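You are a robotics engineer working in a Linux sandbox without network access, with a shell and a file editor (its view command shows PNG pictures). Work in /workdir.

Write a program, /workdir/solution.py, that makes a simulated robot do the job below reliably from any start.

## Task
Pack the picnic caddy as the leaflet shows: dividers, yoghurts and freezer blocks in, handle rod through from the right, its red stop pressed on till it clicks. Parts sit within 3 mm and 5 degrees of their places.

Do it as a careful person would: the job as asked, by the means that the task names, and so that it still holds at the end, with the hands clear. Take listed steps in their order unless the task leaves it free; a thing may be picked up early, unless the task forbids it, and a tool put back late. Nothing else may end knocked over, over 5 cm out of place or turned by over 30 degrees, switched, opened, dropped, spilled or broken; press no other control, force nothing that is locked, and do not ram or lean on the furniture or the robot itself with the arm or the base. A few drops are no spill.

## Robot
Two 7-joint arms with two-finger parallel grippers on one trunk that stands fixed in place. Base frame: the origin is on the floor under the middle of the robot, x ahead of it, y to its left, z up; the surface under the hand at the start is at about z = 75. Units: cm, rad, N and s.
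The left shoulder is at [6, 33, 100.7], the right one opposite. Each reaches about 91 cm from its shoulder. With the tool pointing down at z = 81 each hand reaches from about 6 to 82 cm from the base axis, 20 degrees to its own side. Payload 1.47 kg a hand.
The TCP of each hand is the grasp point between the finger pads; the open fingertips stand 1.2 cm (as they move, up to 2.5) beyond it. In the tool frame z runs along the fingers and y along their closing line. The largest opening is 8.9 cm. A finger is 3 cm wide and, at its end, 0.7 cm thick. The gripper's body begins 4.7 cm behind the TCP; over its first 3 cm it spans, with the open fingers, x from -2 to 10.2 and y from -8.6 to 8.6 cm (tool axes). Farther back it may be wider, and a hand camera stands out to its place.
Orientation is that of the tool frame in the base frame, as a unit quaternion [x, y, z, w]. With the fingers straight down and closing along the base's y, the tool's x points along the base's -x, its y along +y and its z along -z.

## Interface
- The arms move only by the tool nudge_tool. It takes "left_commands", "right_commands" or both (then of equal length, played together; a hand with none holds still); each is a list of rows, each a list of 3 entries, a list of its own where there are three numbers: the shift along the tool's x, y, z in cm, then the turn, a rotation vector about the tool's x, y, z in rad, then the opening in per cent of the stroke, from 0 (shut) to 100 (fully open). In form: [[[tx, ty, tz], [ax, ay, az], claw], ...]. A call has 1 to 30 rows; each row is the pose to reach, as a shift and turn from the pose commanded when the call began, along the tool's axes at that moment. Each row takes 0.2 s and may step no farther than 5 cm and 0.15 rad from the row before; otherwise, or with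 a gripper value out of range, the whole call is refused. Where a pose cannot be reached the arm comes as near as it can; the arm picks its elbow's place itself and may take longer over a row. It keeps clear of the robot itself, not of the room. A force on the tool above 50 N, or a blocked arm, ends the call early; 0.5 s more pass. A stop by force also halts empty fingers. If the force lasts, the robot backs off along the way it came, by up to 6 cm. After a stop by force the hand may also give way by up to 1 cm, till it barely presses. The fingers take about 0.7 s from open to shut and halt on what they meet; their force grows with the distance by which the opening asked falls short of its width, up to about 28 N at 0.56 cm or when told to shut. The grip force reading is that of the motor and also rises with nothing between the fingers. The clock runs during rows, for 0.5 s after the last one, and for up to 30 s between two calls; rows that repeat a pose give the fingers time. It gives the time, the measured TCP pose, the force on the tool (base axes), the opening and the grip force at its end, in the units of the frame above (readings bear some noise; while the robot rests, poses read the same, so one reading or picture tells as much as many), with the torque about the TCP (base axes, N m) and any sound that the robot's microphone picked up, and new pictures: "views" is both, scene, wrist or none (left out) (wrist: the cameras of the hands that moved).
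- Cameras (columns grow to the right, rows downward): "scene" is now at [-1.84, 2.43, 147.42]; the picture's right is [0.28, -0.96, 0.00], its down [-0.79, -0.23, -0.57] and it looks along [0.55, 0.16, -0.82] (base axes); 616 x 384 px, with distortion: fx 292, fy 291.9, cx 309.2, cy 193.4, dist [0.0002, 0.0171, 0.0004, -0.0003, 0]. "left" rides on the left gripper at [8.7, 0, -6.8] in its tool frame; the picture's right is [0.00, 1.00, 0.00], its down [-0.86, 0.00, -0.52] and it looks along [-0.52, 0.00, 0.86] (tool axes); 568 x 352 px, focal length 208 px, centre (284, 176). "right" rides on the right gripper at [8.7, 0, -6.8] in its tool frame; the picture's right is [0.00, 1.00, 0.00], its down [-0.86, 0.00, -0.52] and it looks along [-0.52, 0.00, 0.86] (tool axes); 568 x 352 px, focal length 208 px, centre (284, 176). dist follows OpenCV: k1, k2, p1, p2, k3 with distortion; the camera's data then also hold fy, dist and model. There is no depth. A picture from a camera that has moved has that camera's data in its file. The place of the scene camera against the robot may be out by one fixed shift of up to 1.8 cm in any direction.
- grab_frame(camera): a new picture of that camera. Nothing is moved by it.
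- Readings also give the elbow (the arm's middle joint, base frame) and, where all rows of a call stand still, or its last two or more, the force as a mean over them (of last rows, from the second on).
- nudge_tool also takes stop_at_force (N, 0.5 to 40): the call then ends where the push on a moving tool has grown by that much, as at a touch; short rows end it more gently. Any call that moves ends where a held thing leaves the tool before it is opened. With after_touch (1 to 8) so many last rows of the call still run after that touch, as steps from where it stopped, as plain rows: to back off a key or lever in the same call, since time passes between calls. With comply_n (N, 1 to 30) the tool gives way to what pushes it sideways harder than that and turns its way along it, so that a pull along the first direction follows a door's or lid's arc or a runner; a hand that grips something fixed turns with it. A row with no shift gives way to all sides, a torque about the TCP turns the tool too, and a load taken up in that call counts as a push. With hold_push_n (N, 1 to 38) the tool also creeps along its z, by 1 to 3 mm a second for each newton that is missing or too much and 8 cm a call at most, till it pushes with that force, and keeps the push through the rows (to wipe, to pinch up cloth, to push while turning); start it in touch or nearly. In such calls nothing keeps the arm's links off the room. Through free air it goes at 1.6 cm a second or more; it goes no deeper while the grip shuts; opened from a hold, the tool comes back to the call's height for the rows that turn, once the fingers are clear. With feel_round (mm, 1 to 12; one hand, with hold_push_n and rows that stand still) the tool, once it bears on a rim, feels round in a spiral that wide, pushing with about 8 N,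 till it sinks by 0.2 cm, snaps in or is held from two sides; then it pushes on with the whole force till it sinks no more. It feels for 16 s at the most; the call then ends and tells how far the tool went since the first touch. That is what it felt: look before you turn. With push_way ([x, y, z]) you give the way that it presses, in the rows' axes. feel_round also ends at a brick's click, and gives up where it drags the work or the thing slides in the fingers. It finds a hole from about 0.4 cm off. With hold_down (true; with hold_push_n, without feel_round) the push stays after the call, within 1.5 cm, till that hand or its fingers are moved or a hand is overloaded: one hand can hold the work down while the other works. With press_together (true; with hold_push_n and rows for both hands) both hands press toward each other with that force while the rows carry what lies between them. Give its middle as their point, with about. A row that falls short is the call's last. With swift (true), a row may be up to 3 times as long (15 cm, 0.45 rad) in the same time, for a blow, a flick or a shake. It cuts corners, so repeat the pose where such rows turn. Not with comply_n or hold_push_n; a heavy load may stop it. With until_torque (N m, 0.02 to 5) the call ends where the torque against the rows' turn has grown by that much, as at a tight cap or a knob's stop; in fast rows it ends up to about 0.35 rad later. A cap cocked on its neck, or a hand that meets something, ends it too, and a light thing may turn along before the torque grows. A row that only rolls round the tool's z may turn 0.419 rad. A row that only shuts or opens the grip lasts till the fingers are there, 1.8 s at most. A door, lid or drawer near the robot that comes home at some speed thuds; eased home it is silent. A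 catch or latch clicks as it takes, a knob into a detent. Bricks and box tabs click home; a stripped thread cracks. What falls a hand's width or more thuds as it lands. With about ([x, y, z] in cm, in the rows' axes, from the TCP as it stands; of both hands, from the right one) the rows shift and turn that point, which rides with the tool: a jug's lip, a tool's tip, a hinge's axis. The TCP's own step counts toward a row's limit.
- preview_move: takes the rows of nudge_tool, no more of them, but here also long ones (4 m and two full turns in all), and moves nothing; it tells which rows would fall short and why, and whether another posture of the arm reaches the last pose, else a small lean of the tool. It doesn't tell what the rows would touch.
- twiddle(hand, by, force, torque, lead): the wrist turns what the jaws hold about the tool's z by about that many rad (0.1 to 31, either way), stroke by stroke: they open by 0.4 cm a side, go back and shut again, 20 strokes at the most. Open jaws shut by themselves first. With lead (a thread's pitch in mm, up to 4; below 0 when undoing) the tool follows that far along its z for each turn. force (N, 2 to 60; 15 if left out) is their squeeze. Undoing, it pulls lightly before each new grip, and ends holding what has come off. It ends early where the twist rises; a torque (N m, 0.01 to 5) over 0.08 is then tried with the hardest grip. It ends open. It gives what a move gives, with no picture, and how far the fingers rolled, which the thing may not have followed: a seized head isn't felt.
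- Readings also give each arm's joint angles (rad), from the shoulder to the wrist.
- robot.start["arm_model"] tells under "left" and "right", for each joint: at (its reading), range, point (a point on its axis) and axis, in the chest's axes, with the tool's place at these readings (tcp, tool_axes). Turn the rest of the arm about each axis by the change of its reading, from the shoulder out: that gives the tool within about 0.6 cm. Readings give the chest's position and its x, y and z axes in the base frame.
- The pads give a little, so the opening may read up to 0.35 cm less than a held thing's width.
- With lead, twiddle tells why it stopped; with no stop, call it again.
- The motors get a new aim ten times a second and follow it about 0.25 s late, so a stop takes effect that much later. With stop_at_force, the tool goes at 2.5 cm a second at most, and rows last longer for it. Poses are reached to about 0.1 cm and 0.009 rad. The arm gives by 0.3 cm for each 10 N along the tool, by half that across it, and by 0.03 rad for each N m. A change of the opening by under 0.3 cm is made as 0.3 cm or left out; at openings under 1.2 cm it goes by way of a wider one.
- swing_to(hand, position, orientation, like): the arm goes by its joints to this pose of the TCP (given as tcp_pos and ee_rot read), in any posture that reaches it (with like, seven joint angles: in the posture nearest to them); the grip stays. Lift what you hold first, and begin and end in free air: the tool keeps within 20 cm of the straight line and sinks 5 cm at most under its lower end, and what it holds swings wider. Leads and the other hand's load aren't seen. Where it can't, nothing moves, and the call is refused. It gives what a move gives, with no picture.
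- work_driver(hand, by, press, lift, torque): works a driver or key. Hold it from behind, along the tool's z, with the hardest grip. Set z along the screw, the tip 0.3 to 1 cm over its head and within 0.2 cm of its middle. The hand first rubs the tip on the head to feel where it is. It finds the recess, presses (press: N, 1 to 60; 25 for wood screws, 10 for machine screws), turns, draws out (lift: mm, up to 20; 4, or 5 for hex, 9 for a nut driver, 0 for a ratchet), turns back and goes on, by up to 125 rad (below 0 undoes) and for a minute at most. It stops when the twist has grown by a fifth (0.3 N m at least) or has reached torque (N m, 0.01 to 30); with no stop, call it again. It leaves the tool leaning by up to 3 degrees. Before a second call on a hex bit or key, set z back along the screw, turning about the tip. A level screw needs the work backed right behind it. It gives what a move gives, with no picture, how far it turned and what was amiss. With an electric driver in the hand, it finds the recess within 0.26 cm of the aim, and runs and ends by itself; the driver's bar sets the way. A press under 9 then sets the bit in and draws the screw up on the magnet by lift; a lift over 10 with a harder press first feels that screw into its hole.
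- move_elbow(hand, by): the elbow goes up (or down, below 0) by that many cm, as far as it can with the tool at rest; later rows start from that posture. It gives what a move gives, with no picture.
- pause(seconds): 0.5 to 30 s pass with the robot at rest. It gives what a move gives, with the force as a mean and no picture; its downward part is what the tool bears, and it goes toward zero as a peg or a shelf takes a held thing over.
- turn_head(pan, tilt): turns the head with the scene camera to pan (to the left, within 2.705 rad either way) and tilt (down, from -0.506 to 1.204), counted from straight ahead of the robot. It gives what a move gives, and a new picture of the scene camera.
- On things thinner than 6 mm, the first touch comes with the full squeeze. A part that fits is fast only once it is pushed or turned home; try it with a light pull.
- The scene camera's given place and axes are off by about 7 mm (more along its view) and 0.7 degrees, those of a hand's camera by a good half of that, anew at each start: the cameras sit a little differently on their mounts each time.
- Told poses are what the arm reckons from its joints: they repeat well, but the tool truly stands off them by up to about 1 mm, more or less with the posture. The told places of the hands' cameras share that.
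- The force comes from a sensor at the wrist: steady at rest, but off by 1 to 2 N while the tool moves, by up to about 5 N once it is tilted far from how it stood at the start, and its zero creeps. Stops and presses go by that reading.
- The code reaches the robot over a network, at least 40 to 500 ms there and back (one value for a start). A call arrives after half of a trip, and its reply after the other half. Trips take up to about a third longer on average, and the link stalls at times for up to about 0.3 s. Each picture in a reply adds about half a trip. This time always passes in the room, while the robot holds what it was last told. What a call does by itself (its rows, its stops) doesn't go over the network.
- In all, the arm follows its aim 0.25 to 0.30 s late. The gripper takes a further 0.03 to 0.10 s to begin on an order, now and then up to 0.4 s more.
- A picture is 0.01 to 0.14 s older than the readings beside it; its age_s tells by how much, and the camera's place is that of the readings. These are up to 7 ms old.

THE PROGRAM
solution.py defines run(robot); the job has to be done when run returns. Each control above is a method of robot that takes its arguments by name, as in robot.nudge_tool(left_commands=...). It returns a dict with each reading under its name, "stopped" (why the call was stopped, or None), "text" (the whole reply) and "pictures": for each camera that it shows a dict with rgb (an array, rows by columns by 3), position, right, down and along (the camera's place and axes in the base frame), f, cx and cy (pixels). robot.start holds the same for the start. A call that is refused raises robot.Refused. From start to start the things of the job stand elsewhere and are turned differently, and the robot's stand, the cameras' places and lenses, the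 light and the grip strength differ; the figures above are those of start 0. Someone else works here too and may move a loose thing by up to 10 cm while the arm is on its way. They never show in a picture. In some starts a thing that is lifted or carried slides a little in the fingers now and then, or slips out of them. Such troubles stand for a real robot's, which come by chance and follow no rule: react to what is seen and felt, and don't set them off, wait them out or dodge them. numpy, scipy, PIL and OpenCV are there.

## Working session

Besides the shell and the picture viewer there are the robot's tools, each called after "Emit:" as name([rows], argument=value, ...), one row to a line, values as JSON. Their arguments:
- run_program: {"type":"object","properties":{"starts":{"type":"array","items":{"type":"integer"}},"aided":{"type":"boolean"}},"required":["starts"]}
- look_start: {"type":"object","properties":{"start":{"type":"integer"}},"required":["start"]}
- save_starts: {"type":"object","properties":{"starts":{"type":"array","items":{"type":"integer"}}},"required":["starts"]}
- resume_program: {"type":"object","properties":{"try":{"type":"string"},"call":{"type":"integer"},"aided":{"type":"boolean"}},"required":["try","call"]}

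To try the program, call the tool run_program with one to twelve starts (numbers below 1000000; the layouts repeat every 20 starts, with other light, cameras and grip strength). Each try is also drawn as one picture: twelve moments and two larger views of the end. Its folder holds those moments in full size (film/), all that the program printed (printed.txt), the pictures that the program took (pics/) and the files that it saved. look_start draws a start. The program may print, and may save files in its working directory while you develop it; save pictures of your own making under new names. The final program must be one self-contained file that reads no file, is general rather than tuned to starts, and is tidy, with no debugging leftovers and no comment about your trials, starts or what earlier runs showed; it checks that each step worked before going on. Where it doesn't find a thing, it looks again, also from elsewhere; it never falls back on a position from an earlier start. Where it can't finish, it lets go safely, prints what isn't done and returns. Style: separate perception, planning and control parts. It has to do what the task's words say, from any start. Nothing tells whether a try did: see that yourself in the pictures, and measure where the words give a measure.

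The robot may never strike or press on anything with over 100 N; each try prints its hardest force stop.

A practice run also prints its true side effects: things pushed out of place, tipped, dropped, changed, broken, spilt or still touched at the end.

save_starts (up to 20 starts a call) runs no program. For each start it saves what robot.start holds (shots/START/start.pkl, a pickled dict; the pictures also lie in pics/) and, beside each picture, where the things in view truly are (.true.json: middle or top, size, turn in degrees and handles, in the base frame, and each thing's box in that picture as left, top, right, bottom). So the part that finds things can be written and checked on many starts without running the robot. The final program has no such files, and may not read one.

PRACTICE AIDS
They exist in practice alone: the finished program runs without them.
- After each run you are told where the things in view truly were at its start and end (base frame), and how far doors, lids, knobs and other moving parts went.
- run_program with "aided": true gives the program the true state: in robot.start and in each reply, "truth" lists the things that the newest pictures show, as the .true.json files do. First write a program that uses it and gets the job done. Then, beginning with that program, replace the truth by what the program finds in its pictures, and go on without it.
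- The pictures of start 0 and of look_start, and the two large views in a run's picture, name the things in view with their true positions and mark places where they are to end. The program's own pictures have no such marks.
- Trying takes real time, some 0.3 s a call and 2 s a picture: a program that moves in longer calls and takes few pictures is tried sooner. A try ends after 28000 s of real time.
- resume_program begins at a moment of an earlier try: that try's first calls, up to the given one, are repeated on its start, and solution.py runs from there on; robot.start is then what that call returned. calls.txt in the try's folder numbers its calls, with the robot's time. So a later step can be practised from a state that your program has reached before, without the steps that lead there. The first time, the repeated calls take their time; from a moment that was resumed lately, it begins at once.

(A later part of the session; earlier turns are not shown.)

```bash
cd /workdir && ls -la . src dev && wc -l src/*.py && cat src/a_geom.py src/b_kit.py
```

```text
.:
total 4716
drwxr-xr-x  8 agent agent    4096 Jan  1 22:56 .
drwxr-xr-x 22 root  root     4096 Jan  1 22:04 ..
drwxr-xr-x  2 agent agent    4096 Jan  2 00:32 dev
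-rw-r--r--  1 agent agent 1631556 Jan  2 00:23 m0.png
-rw-r--r--  1 agent agent 2421465 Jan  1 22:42 m1.png
-rw-r--r--  1 agent agent  667548 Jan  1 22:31 m2.png
drwxr-xr-x  2 agent agent    4096 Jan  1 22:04 pics
drwxr-xr-x 23 agent agent    4096 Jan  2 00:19 runs
drwxr-xr-x 22 agent agent    4096 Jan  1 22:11 shots
-rw-r--r--  1 agent agent   62736 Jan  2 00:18 solution.py
drwxr-xr-x  2 agent agent    4096 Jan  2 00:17 src
drwxr-xr-x  3 agent agent    4096 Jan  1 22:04 start0
-rw-r--r--  1 agent agent     601 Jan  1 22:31 summ.py

dev:
total 68500
drwxr-xr-x 2 agent agent     4096 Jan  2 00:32 .
drwxr-xr-x 8 agent agent     4096 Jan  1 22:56 ..
-rw-r--r-- 1 agent agent     2029 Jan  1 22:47 ba.py
-rw-r--r-- 1 agent agent      278 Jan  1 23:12 build.py
-rw-r--r-- 1 agent agent     1233 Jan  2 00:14 c1.py
-rw-r--r-- 1 agent agent      547 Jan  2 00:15 c2.py
-rw-r--r-- 1 agent agent     1662 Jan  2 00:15 c3.py
-rw-r--r-- 1 agent agent      828 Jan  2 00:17 c4.py
-rw-r--r-- 1 agent agent     1269 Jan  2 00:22 c5.py
-rw-r--r-- 1 agent agent      615 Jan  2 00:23 c6.py
-rw-r--r-- 1 agent agent     1676 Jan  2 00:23 c7.py
-rw-r--r-- 1 agent agent     1126 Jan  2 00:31 c8.py
-rw-r--r-- 1 agent agent     1028 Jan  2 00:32 c9.py
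-rw-r--r-- 1 agent agent 60332074 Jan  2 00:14 colours.pkl
-rw-r--r-- 1 agent agent  9681649 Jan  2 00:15 feat.pkl
-rw-r--r-- 1 agent agent      176 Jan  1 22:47 he_left14.npy
-rw-r--r-- 1 agent agent      176 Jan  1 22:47 he_right14.npy
-rw-r--r-- 1 agent agent     3978 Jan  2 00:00 hooks.py
-rw-r--r-- 1 agent agent     2839 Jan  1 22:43 lib0.py
-rw-r--r-- 1 agent agent     3578 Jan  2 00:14 lib1.py
-rw-r--r-- 1 agent agent      457 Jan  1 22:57 m14.pkl
-rw-r--r-- 1 agent agent      248 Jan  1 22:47 meas.py
-rw-r--r-- 1 agent agent      551 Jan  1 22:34 mont.py
-rw-r--r-- 1 agent agent     1327 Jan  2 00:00 r1.py
-rw-r--r-- 1 agent agent     1078 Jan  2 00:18 r2.py
-rw-r--r-- 1 agent agent      749 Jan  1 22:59 reach.py
-rw-r--r-- 1 agent agent      998 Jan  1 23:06 reach2.py
-rw-r--r-- 1 agent agent     1462 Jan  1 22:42 rect.py
-rw-r--r-- 1 agent agent     2077 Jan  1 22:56 t1.py
-rw-r--r-- 1 agent agent     2388 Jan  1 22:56 t2.py
-rw-r--r-- 1 agent agent      622 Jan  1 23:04 t3.py
-rw-r--r-- 1 agent agent     2046 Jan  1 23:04 t4.py
-rw-r--r-- 1 agent agent     1379 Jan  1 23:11 t5.py

src:
total 84
drwxr-xr-x 2 agent agent  4096 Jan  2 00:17 .
drwxr-xr-x 8 agent agent  4096 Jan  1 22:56 ..
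-rw-r--r-- 1 agent agent  7610 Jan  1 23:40 a_geom.py
-rw-r--r-- 1 agent agent  5322 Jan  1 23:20 b_kit.py
-rw-r--r-- 1 agent agent 11023 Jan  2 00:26 c_fit.py
-rw-r--r-- 1 agent agent  8946 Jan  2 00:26 d_find.py
-rw-r--r-- 1 agent agent  8339 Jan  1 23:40 e_plan.py
-rw-r--r-- 1 agent agent  4319 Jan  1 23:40 f_arms.py
-rw-r--r-- 1 agent agent 15220 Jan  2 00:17 g_job.py
  191 src/a_geom.py
  104 src/b_kit.py
  211 src/c_fit.py
  188 src/d_find.py
  168 src/e_plan.py
   97 src/f_arms.py
  286 src/g_job.py
 1245 total
from functools import lru_cache

import cv2
import numpy as np
from scipy.linalg import block_diag
from scipy.spatial import ConvexHull
from scipy.spatial.transform import Rotation

# Lengths are in cm and angles in degrees, unless a name or a docstring says otherwise.
# A pose is a 4 x 4 matrix.

# ======================================================================================
# Geometry
# ======================================================================================

X, Y, Z = np.eye(3)


def unit(v):
    v = np.asarray(v, float)
    return v / np.maximum(np.linalg.norm(v, axis=-1, keepdims=True), 1e-12)


def rotation(vector):
    return Rotation.from_rotvec(np.array(vector, float)).as_matrix()


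def rotvec(matrix):
    return Rotation.from_matrix(matrix[:3, :3]).as_rotvec()


def pose(position=(0, 0, 0), matrix=np.eye(3)):
    result = np.eye(4)
    result[:3, :3], result[:3, 3] = matrix[:3, :3], position
    return result


def shift(x=0.0, y=0.0, z=0.0):
    return pose((x, y, z))


def turn(axis, degrees):
    return pose(matrix=rotation(np.radians(degrees) * np.asarray(axis, float)))


def flat(x, y, z, yaw):
    return shift(x, y, z) @ turn(Z, yaw)


def inverse(frame):
    return pose(-frame[:3, :3].T @ frame[:3, 3], frame[:3, :3].T)


def apply(frame, points):
    return np.asarray(points, float) @ frame[:3, :3].T + frame[:3, 3]


def adjoint(frame):
    """Turns a small shift and turn in a frame's own axes into one in its parent's."""
    axes = frame[:3, :3]
    return np.block([[axes, np.cross(frame[:3, 3], axes.T).T], [np.zeros((3, 3)), axes]])


def moved(frame, offset):
    """The frame shifted along the base's axes."""
    return pose(frame[:3, 3] + offset, frame)


def yaw_of(frame):
    return float(np.degrees(np.arctan2(frame[1, 0], frame[0, 0])))


def wrap(angle, period=360.0):
    return (angle + period / 2) % period - period / 2


def angle_between(a, b):
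    return float(np.degrees(np.arccos(np.clip(unit(a) @ unit(b), -1, 1))))


def gap(a, b):
    """Distance and angle between two poses."""
    return (float(np.linalg.norm(a[:3, 3] - b[:3, 3])),
            float(np.degrees(np.linalg.norm(rotvec(inverse(a) @ b)))))


def box(xs, ys, zs):
    return np.array([(x, y, z) for x in xs for y in ys for z in zs], float)


def ring(radius, z, count):
    angles = np.arange(count) * 2 * np.pi / count
    return np.c_[radius * np.cos(angles), radius * np.sin(angles), np.full(count, z)]


def blunt_box(xs, ys, zs, chamfer):
    inner = [np.array(span) + [chamfer, -chamfer] for span in (xs, ys, zs)]
    return np.vstack([box(xs, *inner[1:]), box(inner[0], ys, inner[2]), box(*inner[:2], zs)])


class Solids:
    """A union of convex solids, each given by its corners."""

    def __init__(self, corners):
        self.corners = [np.asarray(c, float) for c in corners]
        hulls = [np.unique(ConvexHull(c).equations.round(5), axis=0) for c in self.corners]
        self.planes = np.tile([0.0, 0, 0, -1], (len(hulls), max(map(len, hulls)), 1))
        for row, hull in zip(self.planes, hulls):
            row[:len(hull)] = hull
        self.normals = self.planes[..., :3].reshape(-1, 3).T.astype('f4')
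        self.low, self.high = np.vstack(self.corners).min(0), np.vstack(self.corners).max(0)

    def depth(self, points):
        """Roughly the signed distance of each point from the surface, below 0 inside."""
        heights = (points @ self.normals).reshape(len(points), *self.planes.shape[:2])
        return (heights + self.planes[..., 3]).max(2).min(1)

    def may_block(self, eye, points):
        """Whether the line from the eye to each point passes through the bounding box."""
        crossings = (np.array([self.low, self.high]) - eye)[:, None] / (points - eye + 1e-9)
        return np.maximum(crossings.min(0).max(1), 0) < np.minimum(crossings.max(0).min(1), 1)

    def blocks(self, eye, points, margin=0.08):
        """Whether the line from the eye to each point passes through a solid."""
        rays = (points - eye).astype('f4')
        rate = (rays @ self.normals).reshape(len(points), *self.planes.shape[:2])
        rate[rate == 0] = 1e-9
        crossing = -(self.planes[..., :3] @ eye + self.planes[..., 3]).astype('f4') / rate
        enter = np.where(rate < 0, crossing, 0).max(2)
        leave = np.where(rate > 0, crossing, 1).min(2)
        length = np.linalg.norm(rays, axis=1)[:, None]
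        return ((np.minimum(leave, 1) - np.maximum(enter, 0)) * length > margin).any(1)


class Shape(Solids):
    """Solids together with points along the edges that a camera can see."""

    def __init__(self, corners, spacing=0.4, rims=(), profile=None):
        super().__init__(corners)
        self.profile, self.spacing = profile, spacing
        found = [] if profile is not None else [self._sharp_edges()]
        for radius, frame in rims:
            circle = ring(radius, 0, max(16, int(2 * np.pi * radius / spacing)))
            found.append((apply(frame, circle), unit(np.cross(Z, circle)) @ frame[:3, :3].T))
        self.points, self.tangents = (np.vstack(part) for part in zip(*found))
        self.skeleton = np.vstack([self.points, *self.corners])

    def _sharp_edges(self):
        points, tangents = [], []
        for corners in self.corners:
            hull = ConvexHull(corners)
            for face, neighbours in enumerate(hull.neighbors):
                for other in neighbours[neighbours > face]:
                    if hull.equations[face, :3] @ hull.equations[other, :3] < 0.999:
                        a, b = corners[np.intersect1d(hull.simplices[face], hull.simplices[other])]
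                        count = max(1, round(np.linalg.norm(b - a) / self.spacing))
                        points.append(a + np.outer((np.arange(count) + 0.5) / count, b - a))
                        tangents.append(np.tile(unit(b - a), (count, 1)))
        points, tangents = np.vstack(points), np.vstack(tangents)
        across = unit(np.cross(tangents, [0.31, 0.57, 0.76]))
        filled = np.mean([self.depth(points + 0.02 * (c * across + s * np.cross(tangents, across))) < 0
                          for c, s, _ in ring(1, 0, 20)], axis=0)
        return points[filled < 0.42], tangents[filled < 0.42]

    def edges(self, eye):
        """Edge points and their tangents, with the outline of a round shape seen from the eye."""
        points, tangents = [self.points], [self.tangents]
        profile = self.profile or []
        for (r0, z0), (r1, z1) in zip(profile, profile[1:]):
            if z1 - z0 < 0.3:
                continue
            cosine = (r0 + (r1 - r0) / (z1 - z0) * (eye[2] - z0)) / max(np.hypot(*eye[:2]), 1e-6)
            if abs(cosine) >= 1:
                continue
            count = max(1, round((z1 - z0) / self.spacing))
            for side in (-1, 1):
                angle = np.arctan2(eye[1], eye[0]) + side * np.arccos(cosine)
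                out = np.array([np.cos(angle), np.sin(angle), 0])
                a, b = r0 * out + z0 * Z, r1 * out + z1 * Z
                points.append(a + np.outer((np.arange(count) + 0.5) / count, b - a))
                tangents.append(np.tile(unit(b - a), (count, 1)))
        return np.vstack(points), np.vstack(tangents)


def turned_shape(profile, rims, spacing):
    """A shape that is round about its z axis, from (radius, height) pairs."""
    slices = [np.vstack([ring(r0, z0, 16), ring(r1, z1, 16)])
              for (r0, z0), (r1, z1) in zip(profile, profile[1:]) if z1 > z0]
    circles = [(profile[i][0], shift(z=profile[i][1])) for i in rims]
    return Shape(slices, spacing, circles, profile)


# ======================================================================================
# The kit and the gripper
# ======================================================================================
# The caddy's frame lies on the table under its middle: x to the right and y to the back,
# for someone who faces its label. Every part's frame lies in the part's middle.

CADDY_HALF_LENGTH, CADDY_HALF_WIDTH = 12.14, 6.24
GABLE_INSIDE, WALL_INSIDE, LINER = 11.49, 5.75, 0.3
WALL_TOP, FLOOR_TOP = 5.48, 0.7
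GROOVE_WIDTH, GROOVES = 0.6, (-5.68, 0.0, 5.68)
HOLE_HEIGHT, HOLE_RADIUS, CADDY_HEIGHT = 14.04, 0.74, 15.8
DIVIDER_HEIGHT, DIVIDER_THICKNESS = 4.8, 0.5
ROD_TIP, ROD_SHOULDER, ROD_NECK, ROD_END = -13.5, -12.4, 12.1, 13.5
TABLE_TOP, TRAY_FLOOR, TRAY_RIM = 75.0, 0.4, 1.2


def caddy_shape():
    half, wide, slot = CADDY_HALF_LENGTH, CADDY_HALF_WIDTH, GROOVE_WIDTH / 2
    ear = [(1.72, 11.0)] + [(1.72 * c, CADDY_HEIGHT - 1.72 * (1 - s)) for c, s, _ in ring(1, 0, 24)[:7]]
    roof = [(wide, 0), (wide, 5.83), (1.7, 12.28)]
    corners = [box((-half, half), (-wide, wide), (0, FLOOR_TOP))]
    holes = []
    stops = [-GABLE_INSIDE - slot, *GROOVES, GABLE_INSIDE + slot]
    for s in (-1, 1):
        faces = (s * GABLE_INSIDE, s * half)
        for outline in (roof, ear):
            corners.append([(x, t * y, z) for x in faces for y, z in outline for t in (-1, 1)])
        holes += [(HOLE_RADIUS, shift(x, 0, HOLE_HEIGHT) @ turn(Y, 90)) for x in faces]
        corners.append(box((-half, half), (s * WALL_INSIDE, s * wide), (0, WALL_TOP)))
        for a, b in zip(stops, stops[1:]):
            corners.append(box((a + slot, b - slot), (s * (WALL_INSIDE - LINER), s * WALL_INSIDE),
                               (0, WALL_TOP)))
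        for t in (-1, 1):
            corners.append(box((s * (GABLE_INSIDE - LINER), s * GABLE_INSIDE),
                               (t * slot, t * WALL_INSIDE), (0, WALL_TOP)))
    return Shape(corners, 0.5, holes)


def divider_shape(length, slots, side):
    """A plate along x, with slots from its middle to its upper (side 1) or lower edge."""
    faces, edge, slot = np.array([-0.5, 0.5]) * DIVIDER_THICKNESS, side * DIVIDER_HEIGHT / 2, 0.29
    stops = [-length / 2 - slot, *slots, length / 2 + slot]
    teeth = [box((a + slot, b - slot), faces, (0, edge)) for a, b in zip(stops, stops[1:])]
    return Shape([box((-length / 2, length / 2), faces, (0, -edge))] + teeth, 0.3)


def tray_shape():
    outline = [(15 - 1.2 * (1 - c), 10.5 - 1.2 * (1 - s)) for c, s, _ in ring(1, 0, 12)[:4]]
    floor = [(i * x, j * y, z) for x, y in outline for i in (-1, 1) for j in (-1, 1) for z in (0, TRAY_FLOOR)]
    rims = [box((-14, 14), (s * 10.1, s * 10.5), (0, TRAY_RIM)) for s in (-1, 1)]
    rims += [box((s * 14.6, s * 15), (-9.5, 9.5), (0, TRAY_RIM)) for s in (-1, 1)]
    return Shape([floor] + rims, 1.0)


YOGHURT = turned_shape([(1.66, -4.9), (1.66, -3.65), (2.19, -1.75), (2.12, -0.2), (2.33, 4.0), (2.33, 4.9)],
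                       (0, 5), 0.4)
SHAPES = {
    'caddy': caddy_shape(),
    'tray': tray_shape(),
    'short divider': divider_shape(11.4, (0.0,), 1),
    'long divider': divider_shape(22.8, GROOVES, -1),
    'freezer block': Shape([blunt_box((-2.17, 2.17), (-2.17, 2.17), (-4.85, 3.97), 0.24),
                            np.vstack([ring(0.88, 3.9, 12), ring(0.88, 4.85, 12)])], 0.45),
    'grape yoghurt': YOGHURT,
    'orange yoghurt': YOGHURT,
    'rod': turned_shape([(0.3, ROD_TIP), (0.41, ROD_TIP + 0.12), (0.41, ROD_SHOULDER), (0.55, ROD_SHOULDER),
                         (0.675, ROD_SHOULDER + 0.13), (0.675, ROD_NECK), (1.125, ROD_NECK),
                         (1.125, ROD_END - 0.35), (0.8, ROD_END)], (0, 1, 4, 6, 7, 8), 0.3),
    'stop': turned_shape([(1.15, -0.9), (1.15, 0.62), (0.87, 0.9)], (0, 1, 2), 0.2),
}

FULL_OPENING = 8.89
PAD_HALF_WIDTH, PAD_THICKNESS, PAD_LENGTH = 1.5, 0.65, 3.8
PAD_MIDDLE = 1.6 * Z
CAMERA_PLACE = np.array([8.7, 0, -6.8])


def fingertip(opening):
    """How far the fingertips stand beyond the TCP; they swing on links."""
    return float(np.sqrt(5.5 ** 2 - (opening / 2 - 0.9) ** 2) - 2.95)


def gripper_corners(opening):
    """The gripper in its tool frame: the two pads first, the camera last."""
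    half, tip = opening / 2, fingertip(opening)
    knuckle, knuckle_z = np.interp(opening, (0, 2.5, 5.2, 8.9), (5.1, 5.9, 6.9, 8.3)), -3.7 - 0.35 * opening
    pads, links = [], []
    for s in (-1, 1):
        pads.append(box((-PAD_HALF_WIDTH, PAD_HALF_WIDTH), (s * half, s * (half + PAD_THICKNESS)),
                        (tip - PAD_LENGTH, tip)))
        links.append(box((-0.85, 0.85), (s * (half + 0.3), s * (half + 1.3)), (tip - 4.5, tip - 1.0)))
        outline = [(half + 0.3, tip - 3.8), (half + 1.7, tip - 3.8), (knuckle, knuckle_z),
                   (4.5, -8.5), (1.5, -8.5), (0.9 + 0.3 * half, -4.7)]
        links.append([(x, s * y, z) for y, z in outline for x in (-1.3, 1.3)])
    body = np.vstack([box((-2.3, 2.9), (-5, 5), (-4.7,)), box((-3.6, 3.6), (-5, 5), (-11, -16))])
    return pads + links + [body, box((-5.5, -2), (-2, 2), (-7.5, -12)), box((6.5, 10.2), (-2, 2), (-6.2, -9.5))]



@lru_cache(None)
def gripper_shape(opening):
    """The gripper with the wrist behind it."""
    return Shape(gripper_corners(opening) + [box((-4.5, 4.5), (-4.5, 4.5), (-16, -28))], 0.5)
```

```bash
cd /workdir && cat src/c_fit.py src/d_find.py
```

```text
# ======================================================================================
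# Perception: cameras and model fitting
# ======================================================================================

HANDS = ('left', 'right')
OPPONENT = np.array([[0.33, 0.34, 0.33], [0.8, -0.8, 0.0], [0.4, 0.4, -0.8]], 'f4')


class Mount:
    """What is known of one camera: the error of its told place, and its colour cast."""

    def __init__(self, spread):
        self.error = np.eye(4)
        self.spread = np.array(spread, float)
        self.gains = np.ones(3, 'f4')


class View:
    """One picture, with the camera's pose and the state of both hands."""

    def __init__(self, name, picture, mount, tools, openings):
        self.name, self.mount, self.tools, self.openings = name, mount, tools, openings
        self.rgb = np.asarray(picture['rgb'])
        axes = np.array([picture[key] for key in ('right', 'down', 'along')], float).T
        self.told = pose(picture['position'], Rotation.from_matrix(axes).as_matrix())
        self.focal = np.array([picture['f'], picture.get('fy', picture['f'])], float)
        self.centre = np.array([picture['cx'], picture['cy']], float) - 0.5
        if picture.get('dist') is not None:
            lens = np.array([[self.focal[0], 0, self.centre[0]], [0, self.focal[1], self.centre[1]], [0, 0, 1]])
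            self.rgb = cv2.undistort(self.rgb, lens, np.array(picture['dist'], float))
        self.size = np.array(self.rgb.shape[1::-1])
        self.colours = self.rgb.astype('f4') @ OPPONENT.T
        self.wobble = np.eye(4)
        self.grippers = [(Solids(gripper_corners(openings[hand])[:-1 if hand == name else None]), tools[hand])
                         for hand in HANDS]

    @property
    def camera(self):
        return self.told @ self.mount.error @ self.wobble

    def project(self, points):
        """Pixels of points in the base frame, and whether they fall inside the picture."""
        local = apply(inverse(self.camera), points)
        pixels = local[..., :2] / np.maximum(local[..., 2:], 0.1) * self.focal + self.centre
        inside = (local[..., 2] > 1) & ((pixels > 3) & (pixels < self.size - 4)).all(-1)
        return pixels, inside

    def rays(self, pixels):
        local = (np.asarray(pixels, float) - self.centre) / self.focal
        return np.concatenate([local, np.ones_like(local[..., :1])], -1) @ self.camera[:3, :3].T

    def on_level(self, pixels, height):
        """Where the pixels' rays meet a horizontal plane."""
        rays, eye = self.rays(pixels), self.camera[:3, 3]
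        return eye + rays * ((height - eye[2]) / np.minimum(rays[..., 2:], -1e-3))


class Body:
    """A thing with a pose: in the base frame, a hand's tool frame or another body's frame."""

    def __init__(self, kind, frame, carrier=None):
        self.kind, self.shape, self.pose, self.carrier = kind, SHAPES[kind], frame, carrier
        self.support = 0.0

    def at(self, tools=None):
        """The pose in the base frame, with the hands at these poses."""
        if self.carrier in HANDS:
            return tools[self.carrier] @ self.pose
        return self.carrier.at(tools) @ self.pose if self.carrier else self.pose

    def stiffness(self, spread):
        """Inverse covariance in the body's axes, of a spread in its carrier's axes.

        A held body turns about the pads, any other about its own origin.
        """
        pivot = PAD_MIDDLE if self.carrier in HANDS else self.pose[:3, 3]
        rates = adjoint(shift(*-pivot) @ self.pose) / spread[:, None]
        return rates.T @ rates


def hidden(view, points, others, margin=0.08):
    """Which points in the base frame lie behind a gripper or one of the bodies."""
    result = np.zeros(len(points), bool)
    eye = view.camera[:3, 3]
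    for solids, frame in view.grippers + [(body.shape, body.at(view.tools)) for body in others]:
        back = inverse(frame)
        local_eye, local = apply(back, eye), apply(back, points)
        near = ~result & solids.may_block(local_eye, local)
        if near.any():
            result[near] = solids.blocks(local_eye, local[near], margin)
    return result


class Trace:
    """The edge points of a body that one view shows."""

    def __init__(self, view, body, others):
        self.view, self.body = view, body
        frame, eye = body.at(view.tools), view.camera[:3, 3]
        local_eye = apply(inverse(frame), eye)
        points, tangents = body.shape.edges(local_eye)
        keep = view.project(apply(frame, points))[1]
        keep[keep] = ~body.shape.blocks(local_eye, points[keep])
        points, tangents = points[keep], tangents[keep]
        rays = points - local_eye
        sideways = unit(np.cross(rays, tangents)) * np.linalg.norm(rays, axis=1)[:, None] / view.focal[0]
        keep = np.abs((unit(rays) * tangents).sum(1)) < 0.97
        for offset in (-2, 2):
            keep &= ~hidden(view, apply(frame, points + offset * sideways), others, 0.3)
        covered = [body.shape.blocks(local_eye, local_eye + 3 * (rays + offset * sideways), 0.0)
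                   for offset in (-0.7, 0.7)]
        tangents = np.where((covered[1] & ~covered[0])[:, None], -tangents, tangents)
        self.points, self.tangents = points[keep], tangents[keep]
        self.outline = (covered[0] != covered[1])[keep]

    def place(self):
        """Camera-frame points, pixels and pixel normals, which point outward on the outline."""
        view = self.view
        frame = inverse(view.camera) @ self.body.at(view.tools)
        local = apply(frame, self.points)
        normals = unit(np.cross(local, self.tangents @ frame[:3, :3].T)[:, :2])
        return local, local[:, :2] / local[:, 2:] * view.focal + view.centre, normals, frame

    def measure(self, reach):
        """Look along each normal for the edge; keep where it is and how distinct."""
        _, pixels, normals, _ = self.place()
        step = 0.5 if reach < 5 else 1.0
        offsets = np.arange(-np.ceil(reach / step) - 2, np.ceil(reach / step) + 3) * step
        along = normals[:, ::-1] * [1, -1]
        profile = 0
        for tap in (-1.2, 0, 1.2):
            at = ((pixels + tap * along)[:, None] + offsets[:, None] * normals[:, None]).astype('f4')
            profile = profile + cv2.remap(self.view.colours, at[..., 0], at[..., 1], cv2.INTER_CUBIC,
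                                          borderMode=cv2.BORDER_REPLICATE) / 3
        slope = np.linalg.norm(profile[:, 2:] - profile[:, :-2], axis=2) / (2 * step)
        before, middle, after = slope[:, :-2], slope[:, 1:-1], slope[:, 2:]
        peaks = np.where((middle >= before) & (middle > after), middle, 0)
        best = (peaks * np.exp(-0.5 * (offsets[2:-2] / (0.6 * reach)) ** 2)).argmax(1)
        a, b, c = (values[np.arange(len(best)), best] for values in (before, peaks, after))
        found = offsets[2:-2][best] + step * np.clip(0.5 * (a - c) / np.minimum(a - 2 * b + c, -1e-6), -0.5, 0.5)
        self.targets = pixels + found[:, None] * normals
        self.strength = b ** 2 / (b ** 2 + 8.0 ** 2)

    def linearise(self):
        """Residuals in pixels, and their rates for a small motion of the body and of the camera."""
        local, pixels, normals, frame = self.place()
        lateral = normals * self.view.focal / local[:, 2:]
        rate = np.c_[lateral, -(lateral * local[:, :2]).sum(1) / local[:, 2]]
        turned = rate @ frame[:3, :3]
        return (((self.targets - pixels) * normals).sum(1),
                np.c_[turned, np.cross(self.points, turned)], -np.c_[rate, np.cross(local, rate)])


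def spreads(x, y, z, about_x, about_y, about_z):
    return np.array([x, y, z, *np.radians([about_x, about_y, about_z])])


VIEW_WOBBLE = spreads(0.05, 0.05, 0.05, 0.1, 0.1, 0.1)


def fit(views, free, others=(), mounts=(), reaches=(4, 3, 2, 2, 1.5)):
    """Move bodies, and camera mounts, till the bodies' edges lie on those in the views.

    free maps each body to how far it may be from its present pose, along and about its
    carrier's axes. Each body's support becomes the share of its outline that was found in place.
    """
    slots = ([(body, 'pose', body.stiffness(spread)) for body, spread in free.items()]
             + [(mount, 'error', np.diag(mount.spread ** -2)) for mount in mounts]
             + [(view, 'wobble', np.diag(VIEW_WOBBLE ** -2)) for view in views])
    index = {id(owner): np.arange(6 * i, 6 * i + 6) for i, (owner, _, _) in enumerate(slots)}
    for view in views:
        view.wobble = np.eye(4)
    origins = [np.eye(4) if field == 'error' else getattr(owner, field) for owner, field, _ in slots]
    stiffness = block_diag(*[block for _, _, block in slots])
    everything = list(dict.fromkeys([*free, *others]))
    for reach in reaches:
        traces = [Trace(view, body, [other for other in everything if other is not body])
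                  for view in views for body in free]
        traces = [trace for trace in traces if len(trace.points) > 3]
        for trace in traces:
            trace.measure(reach)
        for scale in (0.6 * reach, 0.3 * reach, 0.25 * reach):
            strays = [inverse(origin) @ getattr(owner, field) for origin, (owner, field, _) in zip(origins, slots)]
            matrix = stiffness.copy()
            vector = -stiffness @ np.concatenate([np.r_[stray[:3, 3], rotvec(stray)] for stray in strays])
            for trace in traces:
                residual, by_body, by_camera = trace.linearise()
                weight = trace.strength * np.where(trace.outline, 1.0, 0.4) / (1 + (residual / scale) ** 2)
                terms = [(trace.body, by_body), (trace.view, by_camera), (trace.view.mount, by_camera),
                         (trace.body.carrier, by_body @ adjoint(inverse(trace.body.pose)))]
                columns = np.concatenate([index[id(owner)] for owner, _ in terms if id(owner) in index])
                rates = np.hstack([rate for owner, rate in terms if id(owner) in index])
                matrix[np.ix_(columns, columns)] += rates.T @ (weight[:, None] * rates)
                vector[columns] += rates.T @ (weight * residual)
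            for (owner, field, _), step in zip(slots, np.linalg.solve(matrix, vector).reshape(-1, 6)):
                setattr(owner, field, getattr(owner, field) @ pose(step[:3], rotation(step[3:])))
    for body in free:
        body.support = support([trace for trace in traces if trace.body is body])
    return traces


def support(traces):
    """The share of an outline that was found in place; its ends count as much as its long sides."""
    if not traces:
        return 0.0
    shape = traces[0].body.shape
    hits = np.concatenate([((np.abs(t.linearise()[0]) < 1.0) & (t.strength > 0.15))[t.outline] for t in traces])
    lengthwise = np.concatenate([np.abs(t.tangents[t.outline, np.argmax(shape.high - shape.low)]) > 0.8 for t in traces])
    shares = [group.mean() for group in (hits[lengthwise], hits[~lengthwise]) if len(group) > 6]
    return float(np.mean(shares)) if shares else 0.0


# ======================================================================================
# Perception: finding things by their colour and shape
# ======================================================================================

# Hue and its tolerance, then the least and the greatest depth of colour, against the table's white.
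TINTS = {
    'tray': (150, 30, 0.07, 0.28),
    'caddy': (-63, 9, 0.27, 0.75),
    'label': (-130, 30, 0.14, 1.0),
    'short divider': (-72, 10, 0.14, 0.40),
    'long divider': (-72, 10, 0.14, 0.40),
    'freezer block': (148, 16, 0.28, 2.0),
    'grape yoghurt': (24, 38, 0.14, 2.0),
    'orange yoghurt': (-57, 15, 0.22, 2.0),
    'rod': (-43, 12, 0.22, 0.65),
    'stop': (-6, 12, 0.5, 2.0),
}
YAW_STEPS = {'tray': 3, 'caddy': 5, 'short divider': 6, 'long divider': 3, 'rod': 2.5}
ON_A_TRAY = ('freezer block', 'grape yoghurt', 'orange yoghurt', 'short divider')
UPSIDE_DOWN = turn(X, 180)
RESTING = spreads(0.6, 0.6, 0.04, 0.2, 0.2, 4)
PROPPED = spreads(0.6, 0.6, 0.6, 4, 4, 4)


def pixel_grid(view):
    return np.stack(np.meshgrid(*map(np.arange, view.size)), -1)


def balance_white(view):
    """Take the camera's colour cast from the bright, nearly grey pixels at the table's level."""
    spots = view.on_level(pixel_grid(view)[::3, ::3], TABLE_TOP)
    colours = view.rgb[::3, ::3][(np.abs(spots[..., :2] - [42, 15]) < [20, 50]).all(-1)].astype('f4')
    colours = colours[(colours.max(1) < 250) & (colours.min(1) > 0.8 * colours.max(1))]
    if len(colours) > 100:
        colours = colours[colours.sum(1) >= np.median(colours.sum(1))]
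        view.mount.gains = np.median(colours.mean(1, keepdims=True) / colours, axis=0)


def likeness(view, kind):
    """How much each pixel has the colour of a kind of thing, from 0 to 1."""
    logs = np.log(cv2.GaussianBlur(view.rgb.astype('f4'), (0, 0), 0.7) * view.mount.gains + 12)
    red, blue = logs[..., 0] - logs[..., 1], logs[..., 2] - logs[..., 1]
    hue, tolerance, least, greatest = TINTS[kind]
    depth = np.hypot(red, blue)
    margins = ((tolerance - np.abs(wrap(np.degrees(np.arctan2(blue, red)) - hue))) / 6,
               (depth - least) / 0.05, (greatest - depth) / 0.1)
    return np.clip(np.minimum.reduce(margins) + 0.5, 0, 1)


def uncovered(view, bodies):
    """1 for the pixels that show neither a gripper nor one of the bodies, else 0."""
    mask = np.ones(view.rgb.shape[:2], 'f4')
    for solids, frame in view.grippers + [(body.shape, body.at(view.tools)) for body in bodies]:
        for corners in solids.corners:
            points = apply(frame, corners)
            if (apply(inverse(view.camera), points)[:, 2] > 0.5).all():
                cv2.fillConvexPoly(mask, cv2.convexHull(view.project(points)[0].round().astype(np.int32)), 0.0)
    return cv2.erode(mask, np.ones((3, 3)))


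def sample(image, pixels):
    pixels = pixels.astype('f4')
    return cv2.remap(image, pixels[..., 0], pixels[..., 1], cv2.INTER_LINEAR)


def attitudes(kind, fallen):
    """The ways, up to a half turn, in which a kind of thing stands or lies."""
    if kind == 'rod' or fallen:
        tipped = turn(X if 'divider' in kind else Y, 90)
        return [turn(Z, yaw) @ tipped for yaw in np.arange(0, 180, YAW_STEPS.get(kind, 12))]
    if kind == 'freezer block':
        return [turn(Z, yaw) for yaw in range(0, 90, 10)]
    return [turn(Z, yaw) for yaw in np.arange(0, 180, YAW_STEPS.get(kind, 180))]


def probes(shape, attitude, cell):
    """The pose of a shape at rest on a level, points inside it, and points just beside it.

    The points crowd toward the ends, since only those tell where a long thing lies along its length.
    """
    corners = apply(attitude, np.vstack(shape.corners))
    frame = moved(attitude, -corners[:, 2].min() * Z)
    random = np.random.default_rng(0)
    points = shape.low + (shape.high - shape.low) * random.beta(0.6, 0.6, (8000, 3))
    inside = apply(frame, points[shape.depth(points) < 0][:round(400 * cell ** 1.5 + 50)])
    beside = inside.copy()
    for index, point in enumerate(beside):
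        axis, side = index % 2, index % 4 // 2 * 2 - 1
        point[axis] = side * (np.abs(corners[:, axis]).max() + random.uniform(1, 3.5) * cell)
    return frame, inside, beside


def candidates(kind, views, area, known, fallen, count):
    """The likeliest poses within an area, given by its corners, from where the views show the colour."""
    shape, cell = SHAPES[kind], 0.8 if kind in ('tray', 'caddy') else 0.4
    rim = int(np.linalg.norm(np.maximum(-shape.low, shape.high)[:2 if kind == 'tray' else 3]) / cell) + 8
    xs, ys = (np.arange(low - rim * cell, high + rim * cell, cell) for low, high in zip(*area))
    grid = np.stack(np.meshgrid(xs, ys, [TABLE_TOP + TRAY_FLOOR], indexing='ij'), -1)[:, :, 0]
    alike = [body for body in known if abs(TINTS[body.kind][0] - TINTS[kind][0]) < 32 and body.kind != 'tray' or body.kind == kind]
    maps = []
    for view in views:
        seen = uncovered(view, alike)
        for cover in ON_A_TRAY if kind == 'tray' else ():
            seen *= 1 - cv2.dilate(likeness(view, cover), np.ones((3, 3)))
        maps.append(np.dstack([likeness(view, kind) * seen, seen]))

    @lru_cache(None)
    def level(height):
        layers = []
        for view, image in zip(views, maps):
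            points = grid + height * cell * Z
            pixels, inside = view.project(points)
            nearness = 30 ** 2 / ((points - view.camera[:3, 3]) ** 2).sum(-1)
            layers.append(sample(image, pixels) * (inside * nearness)[..., None])
        like, seen = np.moveaxis(sum(layers), -1, 0)
        return (like + 0.005) / (seen + 0.025)

    def mean_at(points):
        return sum(level(k)[rim + i:len(xs) - rim + i, rim + j:len(ys) - rim + j]
                   for i, j, k in np.round(points / cell).astype(int)) / len(points)

    turns = attitudes(kind, fallen)
    frame, inside, beside = probes(shape, turns[0], cell)
    spins = [attitude @ inverse(turns[0]) for attitude in turns]
    scores = np.array([mean_at(apply(spin, inside)) - 0.7 * mean_at(apply(spin, beside)) for spin in spins])
    best = scores.max(0)
    peaks = np.argwhere((best >= cv2.dilate(best, np.ones((7, 7)))) & (best > max(0.15, 0.4 * best.max())))
    peaks = sorted(peaks, key=lambda peak: -best[tuple(peak)])[:count]
    return [(float(best[i, j]), moved(spins[scores[:, i, j].argmax()] @ frame, grid[rim + i, rim + j] - TRAY_FLOOR * Z))
            for i, j in peaks]


def floor_under(frame, known):
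    """The height of the tray or the table under a pose."""
    on_tray = any((np.abs(apply(inverse(body.pose), frame[:3, 3])) < body.shape.high)[:2].all()
                  for body in known if body.kind == 'tray')
    return TABLE_TOP + TRAY_FLOOR * on_tray


def overlap(body, others):
    """Whether a body takes up room that one of the others has."""
    points = probes(body.shape, np.eye(4), 0.4)[1] + body.shape.low[2] * Z
    return any(np.mean(other.shape.depth(apply(inverse(other.at()) @ body.at(), points)) < 0) > 0.06
               for other in others if other.kind != 'tray' or body.kind == 'tray')


def variants(kind, fallen):
    """Changes of a pose that its colour alone hardly tells apart."""
    changes = [np.eye(4)]
    if kind == 'freezer block' and not fallen:
        changes += [turn(Z, 30), turn(Z, -30)]
    elif kind == 'rod' or 'divider' in kind:
        changes += [pose(step * (Z if kind == 'rod' else X)) for step in (-1.1, 1.1)]
    if fallen or kind in ('rod', 'stop'):
        changes += [change @ UPSIDE_DOWN for change in changes]
    return changes


def find(kind, views, area, known, count, fallen=False):
    """Up to count further bodies of a kind that the views show within an area."""
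    options = []
    for score, frame in candidates(kind, views, area, known, fallen, count + 2):
        if kind != 'tray':
            frame = moved(frame, (floor_under(frame, known) - TABLE_TOP) * Z)
        for variant in variants(kind, fallen):
            body = Body(kind, frame @ variant)
            near = sorted(views, key=lambda view: -fame(view, body))[:4]
            fit(near, {body: PROPPED if fallen or kind == 'rod' else RESTING}, known, reaches=(8, 5, 3, 2))
            options.append((score + body.support - 0.1 * (body.pose[2, 2] < -0.9), body))
    found = []
    for merit, body in sorted(options, key=lambda option: -option[0]):
        if DEBUG: print('     ', kind, round(merit, 2), round(body.support, 2), body.pose[:3, 3], body.pose[:3, 2])
        if merit > 0.85 and len(found) < count and not overlap(body, known + found):
            found.append(body)
    return found


def fame(view, body):
    """How large and how whole a view would show a body."""
    frame = body.at(view.tools)
    inside = view.project(apply(frame, body.shape.skeleton))[1]
    return inside.mean() / np.linalg.norm(frame[:3, 3] - view.camera[:3, 3])


def stands(body):
    return abs(body.pose[2, 2]) > 0.9
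```

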